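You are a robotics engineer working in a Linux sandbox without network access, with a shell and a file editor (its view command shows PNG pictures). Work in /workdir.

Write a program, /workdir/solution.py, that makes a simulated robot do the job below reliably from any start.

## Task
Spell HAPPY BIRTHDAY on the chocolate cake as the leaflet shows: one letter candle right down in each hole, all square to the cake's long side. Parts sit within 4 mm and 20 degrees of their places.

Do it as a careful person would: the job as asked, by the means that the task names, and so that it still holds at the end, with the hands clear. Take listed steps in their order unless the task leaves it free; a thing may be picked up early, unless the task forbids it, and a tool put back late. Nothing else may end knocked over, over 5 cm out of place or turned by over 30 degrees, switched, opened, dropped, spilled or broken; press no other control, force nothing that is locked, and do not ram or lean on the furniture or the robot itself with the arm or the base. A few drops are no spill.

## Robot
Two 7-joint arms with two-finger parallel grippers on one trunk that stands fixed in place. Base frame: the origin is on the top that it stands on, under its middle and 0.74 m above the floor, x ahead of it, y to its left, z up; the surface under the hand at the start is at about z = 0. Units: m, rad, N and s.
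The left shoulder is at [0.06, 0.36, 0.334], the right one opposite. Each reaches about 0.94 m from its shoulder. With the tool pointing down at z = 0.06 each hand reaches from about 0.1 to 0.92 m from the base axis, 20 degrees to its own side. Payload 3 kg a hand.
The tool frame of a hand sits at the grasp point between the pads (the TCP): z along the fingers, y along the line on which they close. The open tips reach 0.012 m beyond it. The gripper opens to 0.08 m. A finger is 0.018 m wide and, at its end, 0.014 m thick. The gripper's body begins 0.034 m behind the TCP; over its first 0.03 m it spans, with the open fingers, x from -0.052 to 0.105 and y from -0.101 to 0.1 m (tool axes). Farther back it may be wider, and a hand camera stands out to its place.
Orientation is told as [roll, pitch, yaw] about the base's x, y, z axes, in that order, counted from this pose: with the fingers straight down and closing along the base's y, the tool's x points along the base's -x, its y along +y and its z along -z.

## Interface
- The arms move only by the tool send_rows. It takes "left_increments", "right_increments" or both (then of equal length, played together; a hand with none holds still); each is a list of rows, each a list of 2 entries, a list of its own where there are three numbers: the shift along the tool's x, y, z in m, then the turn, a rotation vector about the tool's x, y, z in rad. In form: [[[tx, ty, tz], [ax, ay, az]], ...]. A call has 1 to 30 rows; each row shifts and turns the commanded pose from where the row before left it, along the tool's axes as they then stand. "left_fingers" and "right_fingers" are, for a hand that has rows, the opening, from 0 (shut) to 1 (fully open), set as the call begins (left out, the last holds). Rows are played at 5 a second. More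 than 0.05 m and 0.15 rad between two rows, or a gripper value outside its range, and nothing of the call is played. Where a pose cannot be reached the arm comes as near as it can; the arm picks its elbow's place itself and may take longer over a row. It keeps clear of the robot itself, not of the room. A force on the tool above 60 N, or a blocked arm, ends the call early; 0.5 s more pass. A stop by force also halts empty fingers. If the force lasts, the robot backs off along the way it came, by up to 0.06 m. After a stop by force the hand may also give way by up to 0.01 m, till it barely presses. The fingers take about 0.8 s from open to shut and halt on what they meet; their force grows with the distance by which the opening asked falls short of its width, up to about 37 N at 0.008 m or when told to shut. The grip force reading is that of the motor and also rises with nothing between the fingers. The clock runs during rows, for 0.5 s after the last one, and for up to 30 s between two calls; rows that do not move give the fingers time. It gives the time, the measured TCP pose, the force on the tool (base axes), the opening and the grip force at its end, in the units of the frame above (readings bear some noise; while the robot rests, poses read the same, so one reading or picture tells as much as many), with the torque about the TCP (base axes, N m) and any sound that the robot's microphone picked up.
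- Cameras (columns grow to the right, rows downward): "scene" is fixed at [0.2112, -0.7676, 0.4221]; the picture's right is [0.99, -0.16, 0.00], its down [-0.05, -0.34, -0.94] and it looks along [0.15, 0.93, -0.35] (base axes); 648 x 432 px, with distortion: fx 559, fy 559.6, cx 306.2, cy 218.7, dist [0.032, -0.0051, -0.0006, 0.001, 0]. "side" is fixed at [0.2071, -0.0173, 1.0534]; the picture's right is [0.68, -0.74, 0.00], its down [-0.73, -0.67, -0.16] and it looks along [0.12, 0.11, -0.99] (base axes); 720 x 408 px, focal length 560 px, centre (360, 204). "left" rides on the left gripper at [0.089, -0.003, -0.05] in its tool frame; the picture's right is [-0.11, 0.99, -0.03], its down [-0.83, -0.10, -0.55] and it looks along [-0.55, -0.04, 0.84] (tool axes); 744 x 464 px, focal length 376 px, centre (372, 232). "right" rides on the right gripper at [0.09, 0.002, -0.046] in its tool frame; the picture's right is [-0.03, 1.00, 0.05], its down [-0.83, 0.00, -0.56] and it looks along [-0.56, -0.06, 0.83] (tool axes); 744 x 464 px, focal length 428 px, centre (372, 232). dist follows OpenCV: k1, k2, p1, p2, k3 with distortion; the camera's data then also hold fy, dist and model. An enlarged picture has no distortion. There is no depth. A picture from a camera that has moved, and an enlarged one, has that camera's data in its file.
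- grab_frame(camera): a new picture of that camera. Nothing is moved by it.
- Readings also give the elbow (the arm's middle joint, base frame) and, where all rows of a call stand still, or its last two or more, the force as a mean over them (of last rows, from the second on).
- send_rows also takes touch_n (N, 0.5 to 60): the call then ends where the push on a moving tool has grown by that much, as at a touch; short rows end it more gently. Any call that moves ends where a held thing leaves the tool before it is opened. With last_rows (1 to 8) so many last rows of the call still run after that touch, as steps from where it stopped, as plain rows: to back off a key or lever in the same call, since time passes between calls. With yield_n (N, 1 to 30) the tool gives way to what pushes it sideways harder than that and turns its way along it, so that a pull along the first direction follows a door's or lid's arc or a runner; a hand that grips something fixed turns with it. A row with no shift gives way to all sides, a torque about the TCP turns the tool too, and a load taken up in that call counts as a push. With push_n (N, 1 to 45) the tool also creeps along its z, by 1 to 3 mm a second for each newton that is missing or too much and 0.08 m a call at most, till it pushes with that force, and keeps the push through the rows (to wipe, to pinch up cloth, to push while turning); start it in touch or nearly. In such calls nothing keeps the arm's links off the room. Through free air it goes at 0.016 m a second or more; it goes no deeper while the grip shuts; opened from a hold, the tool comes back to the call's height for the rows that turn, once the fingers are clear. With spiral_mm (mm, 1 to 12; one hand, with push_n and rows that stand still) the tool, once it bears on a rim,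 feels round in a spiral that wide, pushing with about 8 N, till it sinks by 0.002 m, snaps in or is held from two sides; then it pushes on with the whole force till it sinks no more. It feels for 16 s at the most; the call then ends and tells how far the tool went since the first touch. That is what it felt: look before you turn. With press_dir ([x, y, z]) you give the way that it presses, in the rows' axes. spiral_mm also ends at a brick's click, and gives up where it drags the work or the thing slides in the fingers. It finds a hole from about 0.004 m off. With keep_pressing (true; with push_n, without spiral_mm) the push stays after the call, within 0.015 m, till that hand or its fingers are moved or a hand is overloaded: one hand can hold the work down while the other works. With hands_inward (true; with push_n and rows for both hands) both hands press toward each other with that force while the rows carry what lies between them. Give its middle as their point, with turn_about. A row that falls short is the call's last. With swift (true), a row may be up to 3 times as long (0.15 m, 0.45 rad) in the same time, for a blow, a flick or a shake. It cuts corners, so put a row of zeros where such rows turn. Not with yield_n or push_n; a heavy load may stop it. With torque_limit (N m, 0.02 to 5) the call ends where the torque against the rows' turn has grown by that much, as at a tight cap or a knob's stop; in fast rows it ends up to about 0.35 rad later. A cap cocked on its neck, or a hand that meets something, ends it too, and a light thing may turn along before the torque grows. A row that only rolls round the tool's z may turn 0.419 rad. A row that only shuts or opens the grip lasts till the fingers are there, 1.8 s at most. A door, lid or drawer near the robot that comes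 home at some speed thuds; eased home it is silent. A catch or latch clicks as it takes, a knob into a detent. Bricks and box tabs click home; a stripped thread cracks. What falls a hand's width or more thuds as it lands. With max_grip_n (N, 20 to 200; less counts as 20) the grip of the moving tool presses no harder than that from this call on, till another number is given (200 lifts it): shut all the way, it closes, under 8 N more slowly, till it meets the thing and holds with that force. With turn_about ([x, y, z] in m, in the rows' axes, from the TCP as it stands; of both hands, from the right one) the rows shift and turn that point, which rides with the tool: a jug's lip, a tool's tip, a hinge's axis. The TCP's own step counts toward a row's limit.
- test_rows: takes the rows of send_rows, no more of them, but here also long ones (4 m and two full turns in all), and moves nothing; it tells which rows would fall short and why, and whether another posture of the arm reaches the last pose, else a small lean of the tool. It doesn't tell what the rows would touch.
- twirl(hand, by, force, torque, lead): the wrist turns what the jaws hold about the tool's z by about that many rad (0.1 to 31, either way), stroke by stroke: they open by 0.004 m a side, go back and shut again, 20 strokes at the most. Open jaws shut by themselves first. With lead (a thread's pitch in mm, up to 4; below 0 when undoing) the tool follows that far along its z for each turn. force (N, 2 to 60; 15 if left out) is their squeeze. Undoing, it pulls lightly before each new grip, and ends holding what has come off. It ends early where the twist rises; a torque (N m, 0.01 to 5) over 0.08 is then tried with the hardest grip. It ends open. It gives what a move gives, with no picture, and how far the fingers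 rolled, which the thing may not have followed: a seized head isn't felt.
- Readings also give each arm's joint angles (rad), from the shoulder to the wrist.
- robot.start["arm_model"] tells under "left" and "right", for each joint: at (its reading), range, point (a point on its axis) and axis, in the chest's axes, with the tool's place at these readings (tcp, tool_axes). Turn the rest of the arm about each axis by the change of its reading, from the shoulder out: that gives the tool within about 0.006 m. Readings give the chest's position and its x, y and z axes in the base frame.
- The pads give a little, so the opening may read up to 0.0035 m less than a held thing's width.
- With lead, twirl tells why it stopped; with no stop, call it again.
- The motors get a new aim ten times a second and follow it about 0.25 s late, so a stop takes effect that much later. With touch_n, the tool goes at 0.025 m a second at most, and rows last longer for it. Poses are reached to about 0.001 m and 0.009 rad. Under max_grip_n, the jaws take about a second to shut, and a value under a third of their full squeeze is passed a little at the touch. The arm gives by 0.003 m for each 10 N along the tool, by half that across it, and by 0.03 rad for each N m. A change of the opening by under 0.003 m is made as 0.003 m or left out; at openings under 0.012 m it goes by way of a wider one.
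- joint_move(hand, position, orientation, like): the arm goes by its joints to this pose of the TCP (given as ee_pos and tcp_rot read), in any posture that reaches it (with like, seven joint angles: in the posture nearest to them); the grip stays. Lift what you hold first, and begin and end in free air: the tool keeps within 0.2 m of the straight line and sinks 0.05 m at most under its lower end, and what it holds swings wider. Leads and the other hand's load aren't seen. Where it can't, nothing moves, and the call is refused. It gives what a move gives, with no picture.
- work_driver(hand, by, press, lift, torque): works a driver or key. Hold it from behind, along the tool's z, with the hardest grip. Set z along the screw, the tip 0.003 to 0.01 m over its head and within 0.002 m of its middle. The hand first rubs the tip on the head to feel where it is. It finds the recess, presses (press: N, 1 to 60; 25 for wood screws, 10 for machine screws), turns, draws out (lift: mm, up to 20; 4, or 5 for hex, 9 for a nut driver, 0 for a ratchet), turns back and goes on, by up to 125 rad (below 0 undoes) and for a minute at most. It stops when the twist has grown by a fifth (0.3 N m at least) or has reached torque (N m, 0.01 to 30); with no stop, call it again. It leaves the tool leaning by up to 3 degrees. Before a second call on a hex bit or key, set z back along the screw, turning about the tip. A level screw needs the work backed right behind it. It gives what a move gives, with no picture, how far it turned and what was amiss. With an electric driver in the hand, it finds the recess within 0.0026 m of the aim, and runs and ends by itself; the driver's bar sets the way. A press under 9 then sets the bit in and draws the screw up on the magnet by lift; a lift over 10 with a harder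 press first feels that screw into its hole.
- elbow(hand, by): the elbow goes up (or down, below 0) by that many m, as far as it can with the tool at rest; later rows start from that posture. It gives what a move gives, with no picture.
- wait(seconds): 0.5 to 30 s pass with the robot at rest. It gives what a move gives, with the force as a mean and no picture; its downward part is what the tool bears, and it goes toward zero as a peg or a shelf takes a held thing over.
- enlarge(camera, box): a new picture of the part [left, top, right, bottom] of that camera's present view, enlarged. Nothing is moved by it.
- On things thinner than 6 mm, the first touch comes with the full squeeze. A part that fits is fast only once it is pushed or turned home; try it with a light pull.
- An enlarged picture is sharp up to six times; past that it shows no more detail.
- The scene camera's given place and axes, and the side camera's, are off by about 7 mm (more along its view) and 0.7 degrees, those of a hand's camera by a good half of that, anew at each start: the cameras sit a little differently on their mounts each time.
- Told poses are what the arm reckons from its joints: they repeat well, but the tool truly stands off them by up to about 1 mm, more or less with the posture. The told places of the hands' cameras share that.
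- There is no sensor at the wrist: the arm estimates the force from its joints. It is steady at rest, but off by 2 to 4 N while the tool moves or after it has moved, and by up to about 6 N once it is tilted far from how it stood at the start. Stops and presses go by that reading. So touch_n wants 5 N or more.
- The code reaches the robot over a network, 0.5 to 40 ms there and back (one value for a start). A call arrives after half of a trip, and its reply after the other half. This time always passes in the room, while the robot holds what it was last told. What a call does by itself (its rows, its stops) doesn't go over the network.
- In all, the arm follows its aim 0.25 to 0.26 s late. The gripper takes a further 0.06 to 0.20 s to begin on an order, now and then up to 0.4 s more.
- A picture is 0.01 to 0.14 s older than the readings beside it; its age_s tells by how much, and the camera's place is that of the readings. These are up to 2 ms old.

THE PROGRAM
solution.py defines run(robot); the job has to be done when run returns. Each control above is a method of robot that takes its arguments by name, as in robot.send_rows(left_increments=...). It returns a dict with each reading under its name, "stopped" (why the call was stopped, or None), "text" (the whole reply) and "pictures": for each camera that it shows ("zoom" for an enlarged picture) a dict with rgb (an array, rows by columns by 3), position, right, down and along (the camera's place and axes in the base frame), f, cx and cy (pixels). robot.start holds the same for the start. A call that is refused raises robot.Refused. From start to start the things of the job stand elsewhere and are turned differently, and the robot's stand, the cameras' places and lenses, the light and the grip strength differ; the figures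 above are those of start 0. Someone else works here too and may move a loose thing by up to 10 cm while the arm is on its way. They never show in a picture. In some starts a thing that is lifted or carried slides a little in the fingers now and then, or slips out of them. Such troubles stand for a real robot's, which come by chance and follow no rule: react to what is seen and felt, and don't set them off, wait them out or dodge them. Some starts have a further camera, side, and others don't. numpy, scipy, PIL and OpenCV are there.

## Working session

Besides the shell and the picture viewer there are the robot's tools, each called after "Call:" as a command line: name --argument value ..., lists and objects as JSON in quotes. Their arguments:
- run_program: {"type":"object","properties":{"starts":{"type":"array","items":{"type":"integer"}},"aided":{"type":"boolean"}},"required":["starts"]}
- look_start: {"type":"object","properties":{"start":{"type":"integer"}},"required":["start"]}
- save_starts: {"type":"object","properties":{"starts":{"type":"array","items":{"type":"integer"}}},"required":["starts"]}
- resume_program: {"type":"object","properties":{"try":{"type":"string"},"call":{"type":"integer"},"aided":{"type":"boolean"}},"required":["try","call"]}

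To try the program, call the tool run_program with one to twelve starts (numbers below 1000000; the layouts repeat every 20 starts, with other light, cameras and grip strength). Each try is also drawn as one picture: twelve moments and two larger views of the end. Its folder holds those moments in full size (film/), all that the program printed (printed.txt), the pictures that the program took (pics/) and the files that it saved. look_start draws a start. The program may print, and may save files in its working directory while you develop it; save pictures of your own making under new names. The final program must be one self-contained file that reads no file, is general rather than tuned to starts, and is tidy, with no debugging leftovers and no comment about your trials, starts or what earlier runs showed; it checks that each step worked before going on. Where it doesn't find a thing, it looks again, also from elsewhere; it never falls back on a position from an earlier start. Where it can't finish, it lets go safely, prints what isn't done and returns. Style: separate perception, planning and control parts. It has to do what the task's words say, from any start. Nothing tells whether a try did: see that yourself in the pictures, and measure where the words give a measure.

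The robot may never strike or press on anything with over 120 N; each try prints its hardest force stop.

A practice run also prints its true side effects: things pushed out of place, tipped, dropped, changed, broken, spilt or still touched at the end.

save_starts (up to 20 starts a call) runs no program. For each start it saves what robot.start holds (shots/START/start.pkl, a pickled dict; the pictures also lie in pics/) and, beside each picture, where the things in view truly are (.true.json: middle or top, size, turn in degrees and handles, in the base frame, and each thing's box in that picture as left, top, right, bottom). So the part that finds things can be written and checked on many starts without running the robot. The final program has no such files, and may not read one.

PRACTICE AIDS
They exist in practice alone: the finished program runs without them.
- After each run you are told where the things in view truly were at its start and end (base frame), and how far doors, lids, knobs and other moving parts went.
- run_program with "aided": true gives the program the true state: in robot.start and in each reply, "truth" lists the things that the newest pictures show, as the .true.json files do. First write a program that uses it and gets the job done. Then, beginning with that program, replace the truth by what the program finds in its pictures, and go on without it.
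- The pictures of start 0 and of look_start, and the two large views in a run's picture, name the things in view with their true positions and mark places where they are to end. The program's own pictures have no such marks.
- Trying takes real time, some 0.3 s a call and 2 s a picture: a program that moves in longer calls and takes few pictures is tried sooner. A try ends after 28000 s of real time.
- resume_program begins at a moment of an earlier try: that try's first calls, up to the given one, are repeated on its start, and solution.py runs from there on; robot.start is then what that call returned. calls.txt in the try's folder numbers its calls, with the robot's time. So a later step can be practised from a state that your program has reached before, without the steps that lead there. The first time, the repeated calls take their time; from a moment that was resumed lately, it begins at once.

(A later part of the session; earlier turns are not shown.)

View /workdir/tmp/m.png

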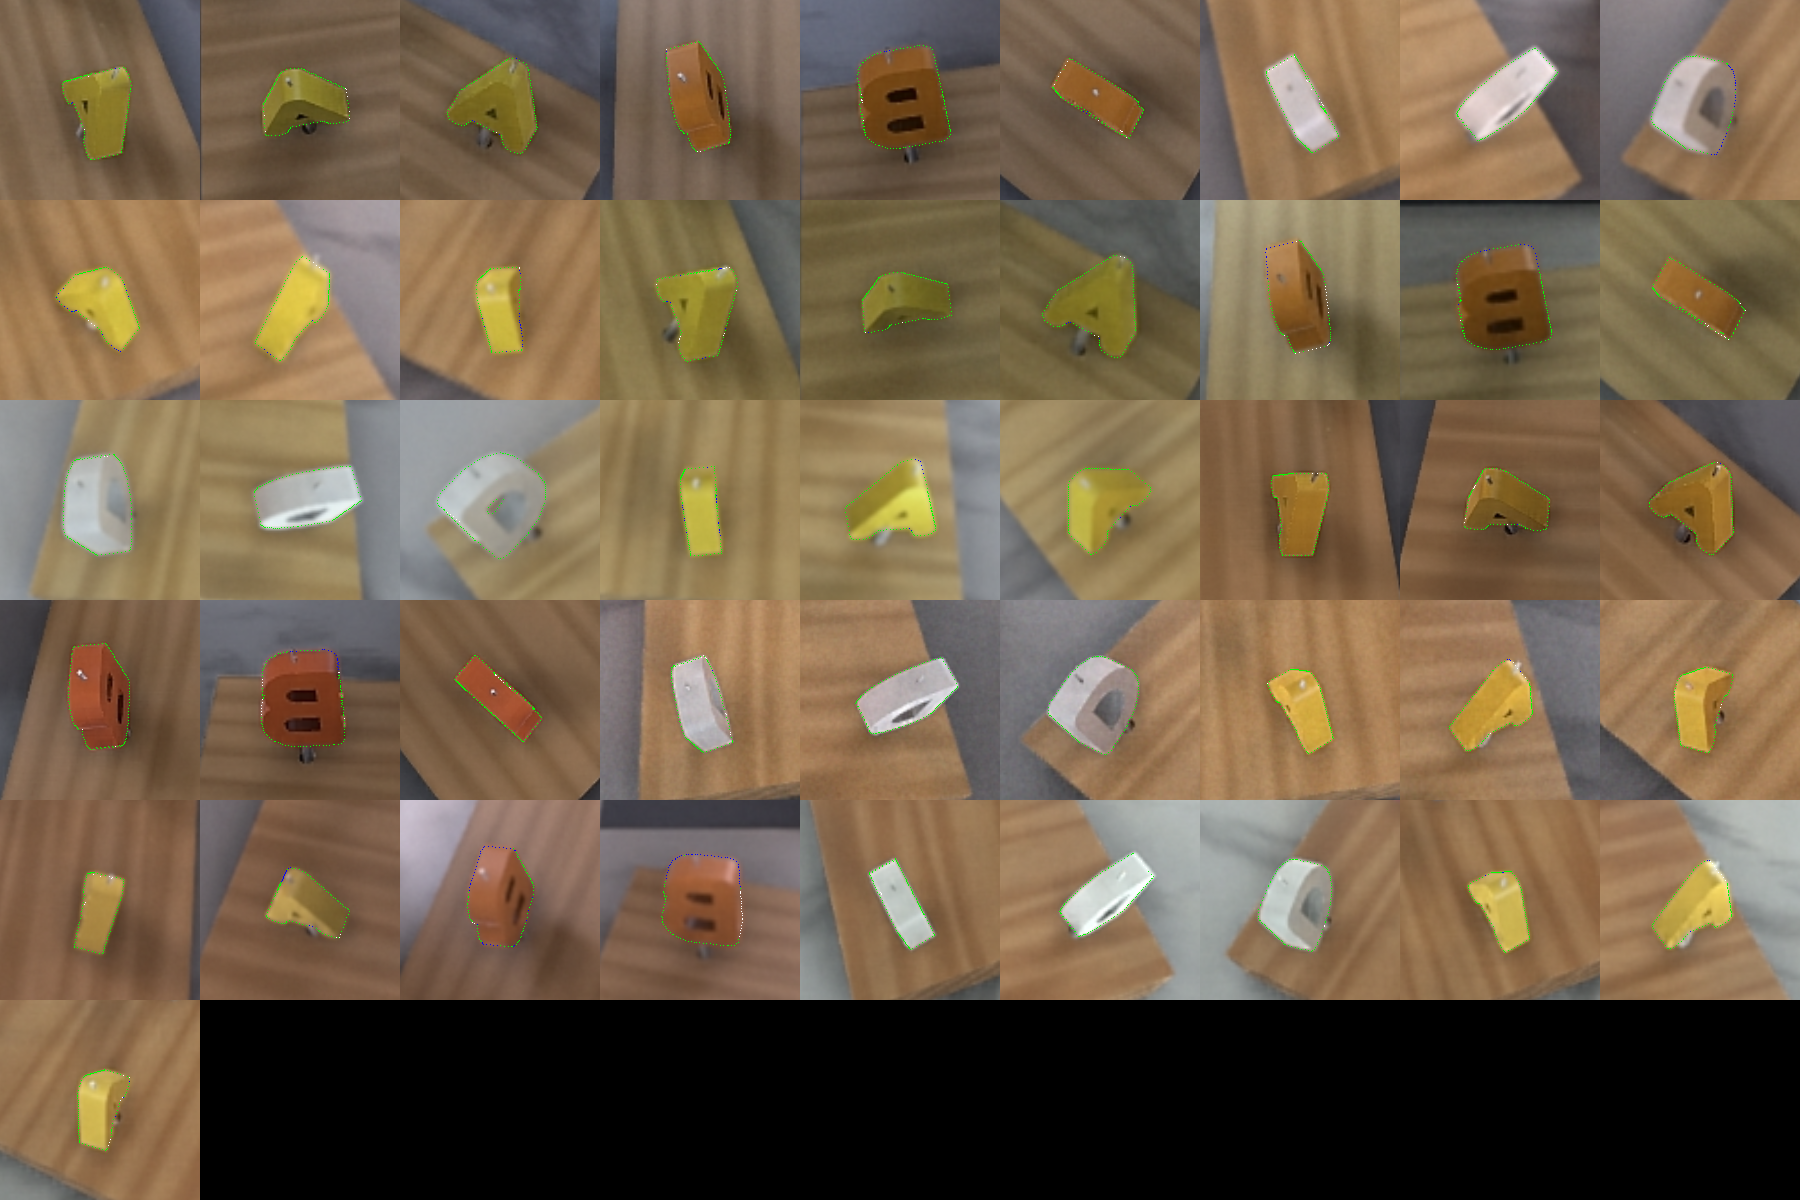

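```bash
cd /workdir; ls -la . src tmp runs; cat src/a_head.py src/b_models.py
```

```text
.:
total 56
drwxr-xr-x  8 agent agent  4096 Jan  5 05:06 .
drwxr-xr-x 22 root  root   4096 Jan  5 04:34 ..
drwxr-xr-x  2 agent agent  4096 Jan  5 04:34 pics
drwxr-xr-x 15 agent agent  4096 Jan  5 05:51 runs
drwxr-xr-x 22 agent agent  4096 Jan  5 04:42 shots
-rw-r--r--  1 agent agent 22673 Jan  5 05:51 solution.py
drwxr-xr-x  2 agent agent  4096 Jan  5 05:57 src
drwxr-xr-x  3 agent agent  4096 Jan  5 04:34 start0
drwxr-xr-x  2 agent agent  4096 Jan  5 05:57 tmp

runs:
total 60
drwxr-xr-x 15 agent agent 4096 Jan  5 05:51 .
drwxr-xr-x  8 agent agent 4096 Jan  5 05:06 ..
drwxr-xr-x  3 agent agent 4096 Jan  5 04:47 002_start7
drwxr-xr-x  4 agent agent 4096 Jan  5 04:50 003_start0
drwxr-xr-x  4 agent agent 4096 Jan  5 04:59 004_start0
drwxr-xr-x  4 agent agent 4096 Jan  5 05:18 005_start0
drwxr-xr-x  4 agent agent 4096 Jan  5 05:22 006_start10
drwxr-xr-x  4 agent agent 4096 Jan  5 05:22 006_start12
drwxr-xr-x  4 agent agent 4096 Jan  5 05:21 006_start16
drwxr-xr-x  4 agent agent 4096 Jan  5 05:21 006_start18
drwxr-xr-x  4 agent agent 4096 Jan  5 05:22 006_start4
drwxr-xr-x  4 agent agent 4096 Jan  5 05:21 006_start7
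drwxr-xr-x  4 agent agent 4096 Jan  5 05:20 006_start8
drwxr-xr-x  4 agent agent 4096 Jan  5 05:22 006_start9
drwxr-xr-x  4 agent agent 4096 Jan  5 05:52 007_start0

src:
total 56
drwxr-xr-x 2 agent agent  4096 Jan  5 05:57 .
drwxr-xr-x 8 agent agent  4096 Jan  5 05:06 ..
-rw-r--r-- 1 agent agent  3519 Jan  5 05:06 a_head.py
-rw-r--r-- 1 agent agent  7276 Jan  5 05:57 b_models.py
-rw-r--r-- 1 agent agent  2652 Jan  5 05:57 c1_pic.py
-rw-r--r-- 1 agent agent  1165 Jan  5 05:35 c2_cake.py
-rw-r--r-- 1 agent agent  9656 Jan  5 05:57 c3_candle.py
-rw-r--r-- 1 agent agent 11713 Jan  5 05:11 d_plan.py
-rw-r--r-- 1 agent agent  3229 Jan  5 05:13 f_control.py

tmp:
total 6596
drwxr-xr-x 2 agent agent    4096 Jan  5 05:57 .
drwxr-xr-x 8 agent agent    4096 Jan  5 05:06 ..
-rw-r--r-- 1 agent agent    1683 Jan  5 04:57 base.py
-rw-r--r-- 1 agent agent    5875 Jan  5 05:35 cal1.pkl
-rw-r--r-- 1 agent agent    1537 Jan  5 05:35 cal1.py
-rw-r--r-- 1 agent agent    4424 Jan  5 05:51 cal2.pkl
-rw-r--r-- 1 agent agent    1908 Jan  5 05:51 cal2.py
-rw-r--r-- 1 agent agent    1638 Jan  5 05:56 col.py
-rw-r--r-- 1 agent agent    3547 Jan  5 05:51 dev1.py
-rw-r--r-- 1 agent agent     853 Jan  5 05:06 feas.py
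-rw-r--r-- 1 agent agent    1632 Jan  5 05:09 feas2.py
-rw-r--r-- 1 agent agent    1982 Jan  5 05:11 feas3.py
-rw-r--r-- 1 agent agent    1071 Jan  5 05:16 job1.py
-rw-r--r-- 1 agent agent     665 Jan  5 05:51 job2.py
-rw-r--r-- 1 agent agent    2554 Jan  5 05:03 kin0.py
-rw-r--r-- 1 agent agent    1963 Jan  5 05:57 ld.py
-rw-r--r-- 1 agent agent 1829996 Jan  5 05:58 m.png
-rw-r--r-- 1 agent agent     556 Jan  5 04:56 mont.py
-rw-r--r-- 1 agent agent     749 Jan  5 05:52 rect.py
-rw-r--r-- 1 agent agent 2902159 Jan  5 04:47 scenes0.png
-rw-r--r-- 1 agent agent 1927613 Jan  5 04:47 scenes1.png
-rw-r--r-- 1 agent agent    1252 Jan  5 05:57 t1.py
-rw-r--r-- 1 agent agent     922 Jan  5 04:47 tab.py
"""Spell HAPPY BIRTHDAY on the cake with the letter candles.

One hand carries a candle while the other hand's camera watches. Both cameras measure the spike
against the rings on the cake, and the spike is then led down into its hole.

Parts: geometry, models of the things, perception, planning, control, and the job itself.
"""
from dataclasses import dataclass, field, replace
from itertools import product

import cv2
import numpy as np
from scipy.optimize import least_squares, linear_sum_assignment
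from scipy.sparse.csgraph import dijkstra
from scipy.spatial.transform import Rotation

HANDS = ("left", "right")
OTHER = {"left": "right", "right": "left"}
SIDE = {"left": 1.0, "right": -1.0}
MM = 0.001
X, Y, Z = np.eye(3)
TOOL_DOWN = np.diag([-1.0, 1.0, -1.0])


class Setback(Exception):
    """A step did not work; the job takes stock and tries again."""


# ======================================================================================
# Geometry
# ======================================================================================

def unit(v):
    v = np.asarray(v, float)
    return v / np.maximum(np.linalg.norm(v, axis=-1, keepdims=True), 1e-12)


def turn(rotvec):
    return Rotation.from_rotvec(rotvec).as_matrix()


def rotvec_of(matrix):
    return Rotation.from_matrix(matrix).as_rotvec()


def angle_between(a, b):
    return float(np.arccos(np.clip(unit(a) @ unit(b), -1, 1)))


def swing(a, b):
    """The smallest rotation that takes direction a to direction b."""
    return turn(unit(np.cross(a, b)) * angle_between(a, b))


def direction(azimuth, elevation):
    return np.array([np.cos(azimuth) * np.cos(elevation), np.sin(azimuth) * np.cos(elevation), np.sin(elevation)])


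class Pose:
    """A rigid transform: rotation R, then shift p."""

    def __init__(self, p=(0, 0, 0), R=np.eye(3)):
        self.p, self.R = np.array(p, float), np.array(R, float)

    def __matmul__(self, other):
        return Pose(self(other.p), self.R @ other.R)

    def __call__(self, points):
        return np.asarray(points) @ self.R.T + self.p

    def inv(self):
        return Pose(-self.R.T @ self.p, self.R.T)

    def local(self, points):
        return (np.asarray(points) - self.p) @ self.R

    def shifted(self, shift):
        return Pose(self.p + shift, self.R)

    def nudged(self, twist):
        """Moved by (shift, rotation vector) in its own axes."""
        return self @ Pose(twist[:3], turn(twist[3:6]))


@dataclass
class Box:
    pose: Pose
    half: np.ndarray

    @staticmethod
    def between(frame, low, high):
        low, high = np.asarray(low, float), np.asarray(high, float)
        return Box(frame @ Pose((low + high) / 2), np.abs(high - low) / 2)

    def distance(self, points):
        d = np.abs(self.pose.local(points)) - self.half
        return np.linalg.norm(np.maximum(d, 0), axis=-1) + np.minimum(d.max(axis=-1), 0)

    def hides(self, eye, points):
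        """For each point, whether the box lies on the line of sight to it."""
        start = self.pose.local(eye)
        step = self.pose.local(points) - start
        step = np.where(np.abs(step) < 1e-9, 1e-9, step)
        a, b = (-self.half - start) / step, (self.half - start) / step
        enter, leave = np.minimum(a, b).max(axis=-1), np.maximum(a, b).min(axis=-1)
        return (enter < leave) & (enter < 1) & (leave > 0)


def hidden(eye, points, boxes):
    mask = np.zeros(np.shape(points)[:-1], bool)
    for box in boxes:
        mask |= box.hides(eye, points)
    return mask


# ======================================================================================
# Models of the things. Sizes are nominal; one scale, measured on the cake, applies to all.
# ======================================================================================

GREETING = "HAPPYBIRTHDAY"                  # in the order of the leaflet's steps

# Cake frame: origin in the middle of its top, x to the reader's right, y away from the reader.
HOLES = np.array([(30 * (k - 2), 32, 0) for k in range(5)] + [(30 * (k - 3.5), -32, 0) for k in range(8)]) * MM
RING_INNER, RING_OUTER = 2.6 * MM, 5.3 * MM
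CAKE_HEIGHT = 66.8 * MM
STAND_HEIGHT, STAND_DEPTH = 26 * MM, 19.5 * MM

# Candle frame: origin at the spike's tip, z up the spike, x to the reader's right.
SPIKE_LENGTH, SPIKE_RADIUS, POINT_LENGTH, POINT_RADIUS = 30 * MM, 1.7 * MM, 4 * MM, 0.3 * MM
LETTER_HEIGHT, LETTER_THICKNESS, STROKE_RADIUS = 32 * MM, 9 * MM, 3.5 * MM


def bowl(u, v, width, height):
    return [(u + width * np.sin(t), v + height * np.cos(t)) for t in np.linspace(0, np.pi, 8)]


STEM = [(-9, 0), (-9, 25)]
STROKES = {                                 # middle lines of the strokes, in mm
    "H": [STEM, [(9, 0), (9, 25)], [(-9, 12), (9, 12)]],
    "A": [[(-9.5, 0), (0, 25), (9.5, 0)], [(-7, 6), (7, 6)]],
    "P": [STEM + bowl(2, 18, 7, 7) + [(-9, 11)]],
    "Y": [[(0, 0), (0, 12.5)], [(-9, 25), (0, 12.5), (9, 25)]],
    "B": [STEM + bowl(1, 19, 6, 6) + [(-9, 13)], [(-9, 13)] + bowl(2.5, 6.5, 6.5, 6.5) + [(-9, 0)]],
    "I": [[(0, 0), (0, 25)], [(-5, 0), (5, 0)], [(-5, 25), (5, 25)]],
    "R": [STEM + bowl(2, 18, 7, 7) + [(-9, 11)], [(0, 11), (9, 0)]],
    "T": [[(0, 0), (0, 25)], [(-9, 25), (9, 25)]],
    "D": [STEM + bowl(-2, 12.5, 11, 12.5) + [(-9, 0)]],
}
SYMMETRIC = "HAYIT"                         # these read the same from both sides

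# Colours as (log red/green, log blue/green). The white D counts as grey.
COLOURS = {"H": (0.47, 0.19), "A": (0.15, -0.85), "P": (-0.45, 0.26), "Y": (-0.5, -0.52), "B": (0.5, -0.62),
           "I": (0.27, 0.54), "R": (0.92, 0.02), "T": (-0.85, -0.04), "D": (0.0, 0.0),
           "wood": (0.21, -0.3), "chocolate": (0.32, -0.08)}


class Shape:
    """The solid of one letter candle."""

    def __init__(self, letter, scale):
        self.letter, self.scale = letter, scale
        self.radius, self.half_thickness = STROKE_RADIUS * scale, LETTER_THICKNESS * scale / 2
        self.length = (SPIKE_LENGTH + LETTER_HEIGHT) * scale
        self.middle = (SPIKE_LENGTH + LETTER_HEIGHT / 2) * scale * Z
        lines = [np.array([(u * MM, 0, v * MM + SPIKE_LENGTH + STROKE_RADIUS) for u, v in line]) * scale
                 for line in STROKES[letter]]
        self.corners = np.unique(np.vstack(lines), axis=0)
        self.segments = np.array([pair for line in lines for pair in zip(line, line[1:])])
        self.half_width = self.corners[:, 0].max() + self.radius
        circle = np.array([(np.cos(t), 0, np.sin(t)) for t in np.arange(20) * np.pi / 10])
        disc = np.vstack([circle * self.radius + side * self.half_thickness * Y for side in (-1, 1)])
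        self.pieces = (self.segments[:, :, None] + disc).reshape(len(self.segments), -1, 3)
        rim = [(corner, normal) for corner in self.corners for normal in circle]
        for a, b in self.segments:
            count = int(np.linalg.norm(b - a) / (1.1 * MM)) + 1
            rim += [(a + (b - a) * (k + 0.5) / count, side * unit(np.cross(b - a, Y)))
                    for k in range(count) for side in (-1, 1)]
        bases, normals = np.array(rim).transpose(1, 0, 2)
        outer = self.on_outline(bases + self.radius * normals)
        self.rim, self.rim_normals = (bases + self.radius * normals)[outer], normals[outer]

    def on_outline(self, points):
        a, span = self.segments[:, 0], self.segments[:, 1] - self.segments[:, 0]
        t = np.clip(np.sum((points[:, None] - a) * span, -1) / np.sum(span ** 2, -1), 0, 1)
        return np.linalg.norm(points[:, None] - a - t[..., None] * span, axis=-1).min(1) > 0.995 * self.radius

    def letter_edges(self, eye):
        """Points where the letter's surface turns away from the eye, with their outward directions."""
        points, tangents, outward = [], [], []
        for side in (-1, 1):
            rim = self.rim + side * self.half_thickness * Y
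            edge = (np.sum((eye - rim) * self.rim_normals, 1) > 0) != (side * eye[1] > self.half_thickness)
            points.append(rim[edge])
            tangents.append(np.cross(self.rim_normals[edge], Y))
            outward.append(self.rim_normals[edge] + side * Y)
            normals = side * unit(np.cross(eye - self.corners, Y))
            outer = self.on_outline(self.corners + self.radius * normals)
            for depth in np.linspace(-0.8, 0.8, 7) * self.half_thickness:
                points.append((self.corners + self.radius * normals)[outer] + depth * Y)
                tangents.append(np.tile(Y, (outer.sum(), 1)))
                outward.append(normals[outer])
        points = np.vstack(points)
        normals = unit(np.cross(np.vstack(tangents), eye - points))
        return points, normals * np.sign(np.sum(normals * np.vstack(outward), 1, keepdims=True))

    def spike_edges(self, eye):
        heights = np.r_[np.linspace(0.1, 0.9, 8) * POINT_LENGTH, np.linspace(POINT_LENGTH + MM, SPIKE_LENGTH, 26)]
        radii = np.interp(heights, [0, POINT_LENGTH], [POINT_RADIUS, SPIKE_RADIUS])[:, None] * self.scale
        taper = np.where(heights < POINT_LENGTH, (SPIKE_RADIUS - POINT_RADIUS) / POINT_LENGTH, 0)[:, None]
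        axis = heights[:, None] * self.scale * Z
        toward = unit(eye * [1, 1, 0])
        lean = np.clip(taper * (eye - axis)[:, 2:] / max(eye @ toward, MM), -0.95, 0.95)
        radial = np.vstack([lean * toward + side * np.sqrt(1 - lean ** 2) * np.cross(Z, toward) for side in (-1, 1)])
        twice = (2, 1)
        return np.tile(axis, twice) + np.tile(radii, twice) * radial, unit(radial - np.tile(taper, twice) * Z)


@dataclass(eq=False)
class Candle:
    shape: Shape
    pose: Pose
    colour: np.ndarray

    @property
    def letter(self):
        return self.shape.letter

    @property
    def middle(self):
        return self.pose(self.shape.middle)

    @property
    def upright(self):
        return self.pose.R[2, 2] > 0.9

    def box(self, margin=0.0, wick=0.0):
        half = np.array([self.shape.half_width, self.shape.half_thickness, LETTER_HEIGHT * self.shape.scale / 2]) + margin
        return Box.between(self.pose, self.shape.middle - half, self.shape.middle + half + wick * Z)

    def turned(self, rotvec):
        """Its pose after a turn about the letter's middle, in its own axes."""
        R = self.pose.R @ turn(rotvec)
        return Pose(self.middle - R @ self.shape.middle, R)


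@dataclass
class Cake:
    pose: Pose
    scale: float

    @property
    def holes(self):
        return self.pose(HOLES * self.scale)

    @property
    def table_height(self):
        return self.pose.p[2] - CAKE_HEIGHT * self.scale

    def box(self):
        """The cake up to the top of its piped border."""
        return Box.between(self.pose, np.array([-0.141, -0.088, -CAKE_HEIGHT]) * self.scale,
                           np.array([0.141, 0.088, 0.006]) * self.scale)
```

```bash
cd /workdir; cat src/c1_pic.py src/c2_cake.py src/c3_candle.py
```

```text
# ======================================================================================
# Perception: pictures
# ======================================================================================

@dataclass
class Picture:
    rgb: np.ndarray
    camera: Pose
    f: float
    centre: np.ndarray
    hand: str = ""
    tool: Pose = None
    blinds: list = field(default_factory=list)      # boxes around the parts of the robot in view
    cast: tuple = (0.0, 0.0)                        # the shift of its colours

    def project(self, points):
        local = self.camera.local(points)
        return self.centre + self.f * local[..., :2] / np.maximum(local[..., 2:], 1e-4)

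    def rays(self, pixels):
        flat = (np.asarray(pixels, float) - self.centre) / self.f
        return unit(np.concatenate([flat, np.ones_like(flat[..., :1])], -1) @ self.camera.R.T)

    def on_level(self, pixels, height):
        rays = self.rays(pixels)
        return self.camera.p + rays * (height - self.camera.p[2]) / np.minimum(rays[..., 2:], -1e-3)

    def pixel_size(self, point):
        return max(self.camera.local(point)[2], 0.01) / self.f

    def shows(self, points, border=2):
        pixels = self.project(points)
        inside = ((pixels > border) & (pixels < np.array(self.rgb.shape[1::-1]) - 1 - border)).all(axis=-1)
        return inside & ~hidden(self.camera.p, points, self.blinds)

    def sample(self, image, points):
        """The image's values where a two-dimensional array of points appears."""
        return resample(image, self.project(points))


def resample(image, pixels):
    pixels = np.clip(pixels, -1e4, 1e4).astype(np.float32)
    return cv2.remap(image, pixels[..., 0], pixels[..., 1], cv2.INTER_LINEAR, borderMode=cv2.BORDER_REPLICATE)


def told_camera(shot):
    axes = np.c_[shot["right"], shot["down"], shot["along"]]
    return Pose(shot["position"], Rotation.from_matrix(axes).as_matrix())


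def level_grid(centre, reach, step):
    """Points on a level square around the centre; columns run along x, rows along y."""
    ticks = np.arange(-round(reach / step), round(reach / step) + 1) * step
    return np.stack([*np.meshgrid(ticks, ticks), np.zeros((len(ticks), len(ticks)))], -1) + centre


def blurred(image, sigma):
    image = image.astype(np.float32)
    return cv2.GaussianBlur(image, (0, 0), sigma) if sigma > 0.3 else image


def peaks(score, least, spacing):
    """Local maxima as (row, column), the highest first."""
    top = cv2.dilate(score, np.ones((spacing, spacing), np.uint8))
    found = np.argwhere((score >= top) & (score > least))
    return found[np.argsort(-score[tuple(found.T)])]


def find_rings(picture, centre, reach, scale, least=0.8):
    """Pixels of the middles of the empty, unhidden hole rings that lie level with the centre."""
    step = 0.4 * MM
    grid = level_grid(centre, reach, step)
    size = picture.pixel_size(centre)
    top = picture.sample(blurred(picture.rgb[..., 1], 0.5 * step / size), grid)
    radius = np.linalg.norm(level_grid(np.zeros(3), 7.6 * MM, step), axis=-1) / scale
    ring = np.clip((RING_OUTER - radius) / step + 0.5, 0, 1) - 1.25 * np.clip((RING_INNER - radius) / step + 0.5, 0, 1)
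    score = cv2.matchTemplate(blurred(top, 1), blurred(ring, np.hypot(1, 0.7 * size / step)), cv2.TM_CCOEFF_NORMED)
    found = []
    for row, column in peaks(score[1:-1, 1:-1], least, 15) + 1:
        near = score[row - 1:row + 2, column - 1:column + 2]
        offset = [0.5 * (a - c) / min(a - 2 * b + c, -1e-6) for a, b, c in (near[1], near[:, 1])]
        point = grid[row + len(ring) // 2, column + len(ring) // 2] + step * np.clip([*offset, 0], -1, 1)
        if picture.shows(point + 6 * MM * np.array([X, Y, -X, -Y])).all():
            found.append(picture.project(point))
    return np.reshape(found, (-1, 2))
# ======================================================================================
# Perception: the pose of a candle
# ======================================================================================

def chroma(rgb):
    level = np.log(rgb + 8.0)
    return level[..., [0, 2]] - level[..., 1:2]


def colour_distance(tints, colour):
    """Distance from a colour, which may appear paler or deeper."""
    colour = np.asarray(colour, np.float32)
    depth = np.clip(tints @ colour / max(colour @ colour, 1e-6), 0.8, 1.35)
    return np.linalg.norm(tints - depth[..., None] * colour, axis=-1)


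def colour_cast(rgb, backgrounds):
    """The shift of all colours in a picture, judged by the backgrounds that it shows."""
    tints = chroma(cv2.resize(rgb, None, fx=0.15, fy=0.15, interpolation=cv2.INTER_AREA)).reshape(-1, 2)
    offsets = (tints[:, None] - np.array(backgrounds)).reshape(-1, 2)
    cast = np.zeros(2)
    for radius in (0.18, 0.14, 0.1):
        near = offsets[np.linalg.norm(offsets - cast, axis=1) < radius]
        if len(near) > 0.05 * len(tints):
            cast = np.median(near, axis=0).clip(-0.14, 0.14)
    return cast


def likeness(tints, colour, rivals):
    """From 0 to 1: how much nearer the tints are to the colour than to any of its rivals."""
    other = np.min([colour_distance(tints, rival) for rival in rivals], axis=0)
    return 0.5 + 0.5 * np.tanh((np.minimum(other, 0.6) - colour_distance(tints, colour)) / 0.07)


@dataclass
class Fit:
    pose: Pose
    support: float          # the share of the letter's outline that the pictures bear out
    spike_support: list     # the same for the spike's point, picture by picture


class CandleView:
    """One picture's evidence on one candle, redrawn as if the camera were aimed at it."""

    STEP = 0.5 * MM

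    def __init__(self, picture, candle, palette, covers, reach):
        self.picture, self.shape, self.colour, self.covers = picture, candle.shape, candle.colour, covers
        self.rivals = [colour for name, colour in palette if name != candle.letter]
        self.not_white = [colour for name, colour in palette if name != "D"]
        self.eye = picture.camera.p
        self.grain = max(picture.pixel_size(candle.middle), 0.12 * MM)
        self.image = blurred(picture.rgb, 0.7 * self.grain / picture.pixel_size(candle.middle))
        distance = np.linalg.norm(candle.middle - self.eye)
        self.margin = int(reach / self.STEP) + 1
        half = self.margin + int(28 * MM / self.STEP)
        aimed = Pose(self.eye, swing(picture.camera.R[:, 2], candle.middle - self.eye) @ picture.camera.R)
        self.closeup = Picture(np.zeros((2 * half + 1,) * 2), aimed, distance / self.STEP, np.array([half, half]))
        plane = self.eye + distance * self.closeup.rays(np.indices(self.closeup.rgb.shape)[::-1].transpose(1, 2, 0))
        vote = 2 * likeness(chroma(picture.sample(self.image, plane)) - picture.cast, self.colour, self.rivals) - 1
        self.vote = (vote * (picture.shows(plane) & ~hidden(self.eye, plane, covers))).astype(np.float32)

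    def silhouette(self, pose):
        mask = np.zeros(self.vote.shape, np.uint8)
        for piece in np.rint(16 * self.closeup.project(pose(self.shape.pieces)).clip(-500, 1500)).astype(np.int32):
            cv2.fillConvexPoly(mask, cv2.convexHull(piece), 1, shift=4)
        return mask

    def agreement(self, pose, shifts):
        """How well the letter's silhouette matches the colours, for each shift of the pose."""
        inner = slice(self.margin, -self.margin)
        mask = self.silhouette(pose)[inner, inner]
        band = cv2.dilate(mask, np.ones((11, 11), np.uint8)) - mask
        stencil = mask / max(mask.sum(), 1) - band / max(band.sum(), 1)
        score = cv2.matchTemplate(self.vote, stencil.astype(np.float32) / 2, cv2.TM_CCORR)
        middle = pose(self.shape.middle)
        offsets = self.closeup.project(middle + shifts) - self.closeup.project(middle) + self.margin
        columns, rows = np.rint(offsets).astype(int).clip(0, 2 * self.margin).T
        return score[rows, columns]

    def edges(self, pose, span, spike):
        """Outline points, their outward directions, how far out the picture's edge lies, and how clear it is."""
        eye = pose.local(self.eye)
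        points, normals = self.shape.spike_edges(eye) if spike else self.shape.letter_edges(eye)
        points, normals = pose(points), normals @ pose.R.T
        beside = self.closeup.sample(self.silhouette(pose).astype(np.float32), (points + (not spike) * MM * normals)[None])[0]
        seen = (beside < 0.3) & self.picture.shows(points, 4) & ~hidden(self.eye, points, self.covers)
        points, normals = points[seen], normals[seen]
        if not seen.any():
            return points, normals, np.zeros(0), np.zeros(0)
        step = self.grain / 2
        side = max(3, int(0.7 * MM / step))
        ticks = np.arange(-int(span / step) - side - 2, int(span / step) + side + 3) * step
        strips = self.picture.sample(self.image, points[:, None] + ticks[:, None] * normals[:, None])
        tints = chroma(strips) - self.picture.cast
        like = likeness(tints, COLOURS["D"], self.not_white) if spike else likeness(tints, self.colour, self.rivals)
        inside, outside = like[:, :-2 * side], like[:, 2 * side:]
        before, after = strips[:, side - 2:-side - 2], strips[:, side + 2:len(ticks) - side + 2]
        contrast = np.linalg.norm(before - after, axis=2) / (strips.mean(axis=(1, 2))[:, None] + 20)
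        if spike:
            plausible = (0.4 + 0.6 * inside) * np.where((before - after).sum(2) > 0, 1, 0.3)
        else:
            plausible = inside * (1 - (0.5 if self.shape.letter == "D" else 0.9) * outside)
        ticks = ticks[side:-side]
        ridge = np.pad((contrast[:, 1:-1] >= contrast[:, :-2]) & (contrast[:, 1:-1] > contrast[:, 2:]), ((0, 0), (1, 1)))
        clarity = ridge * plausible * contrast / (contrast + 0.25)
        best = (clarity * np.exp(-0.5 * (ticks / span) ** 2)).argmax(1).clip(1, len(ticks) - 2)
        rows = np.arange(len(best))
        a, b, c = (contrast[rows, best + k] for k in (-1, 0, 1))
        offsets = ticks[best] + step * np.clip(0.5 * (a - c) / np.minimum(a - 2 * b + c, -1e-6), -1, 1)
        return points, normals, offsets, np.minimum(clarity[rows, best] / 0.2, 1)


def search_candle(views, poses, shifts):
    """Each pose at its best shift, with its score."""
    found = []
    for pose in poses:
        score = np.mean([view.agreement(pose, shifts) for view in views], axis=0)
        found.append((score.max(), pose.shifted(shifts[score.argmax()])))
    return sorted(found, key=lambda entry: -entry[0])


def refine_candle(views, pose, expected, spread, spike_weight=0.0):
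    """Fits the outline to the edges. Spread: how far it may lie from the expected pose, along and about its axes."""
    shape = views[0].shape
    parts = [(False, 1.0)] + [(True, spike_weight)] * (spike_weight > 0)
    for span in np.array([3, 2.5, 2, 1.5, 1.2, 1, 0.8, 0.8]) * MM:
        middle = pose(shape.middle)
        rows, offsets, weights, tolerances = [], [], [], []
        for view, (spike, weight) in product(views, parts):
            points, normals, offset, clarity = view.edges(pose, max(span, 2 * view.grain), spike)
            rows.append(np.c_[normals @ pose.R, np.cross(points - middle, normals) @ pose.R])
            offsets.append(offset)
            weights.append(weight * clarity / (0.6 * MM + view.grain) ** 2)
            tolerances.append(np.full(len(offset), max(span / 4, 0.6 * view.grain)))
        rows, offsets, weights, tolerances = map(np.concatenate, (rows, offsets, weights, tolerances))
        pull = np.r_[(expected(shape.middle) - middle) @ pose.R, rotvec_of(pose.R.T @ expected.R)]
        stiffness = 1 / np.square(spread)
        step = np.zeros(6)
        for slack in (3, 2, 1, 1):
            trust = weights / (1 + ((offsets - rows @ step) / (slack * tolerances)) ** 2)
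            step = np.linalg.solve(rows.T * trust @ rows + np.diag(stiffness), rows.T * trust @ offsets + stiffness * pull)
        R = pose.R @ turn(step[3:])
        pose = Pose(middle + pose.R @ step[:3] - R @ shape.middle, R)

    def borne_out(view, spike):
        points, _, offset, clarity = view.edges(pose, max(1.5 * MM, 3 * view.grain), spike)
        share = clarity * np.exp(-0.5 * (offset / max(0.35 * MM, 0.8 * view.grain)) ** 2)
        return share[pose.local(points)[:, 2] < 3 * POINT_LENGTH] if spike else share

    outline = np.concatenate([borne_out(view, False) for view in views])
    points = [borne_out(view, True) for view in views if spike_weight]
    return Fit(pose, outline.sum() / max(len(outline), 30), [share.sum() / max(len(share), 24) for share in points])


def shift_grid(reach, step):
    return np.array(list(product(*[np.arange(-round(r / step), round(r / step) + 1) * step for r in reach])))


STANDING_SPREAD = (0.01, 0.01, 0.002, 0.04, 0.04, 0.5)


def locate_standing(candle, pictures, palette, covers, reach=8 * MM):
    """Fits an upright candle of unknown heading; gives the fits for its two ways round, the better first."""
    views = [CandleView(picture, candle, palette, covers, reach) for picture in pictures]
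    poses = [Pose(candle.pose.p, turn(Z * np.radians(angle))) for angle in range(0, 360, 15)]
    found = search_candle(views, poses, shift_grid((reach, reach, 0), MM))
    best = found[0][1]
    reverse = next(pose for _, pose in found if pose.R[:, 0] @ best.R[:, 0] < -0.5)
    fits = [refine_candle(views, pose, pose, STANDING_SPREAD) for pose in (best, reverse)]
    return sorted(fits, key=lambda fit: -fit.support)
```

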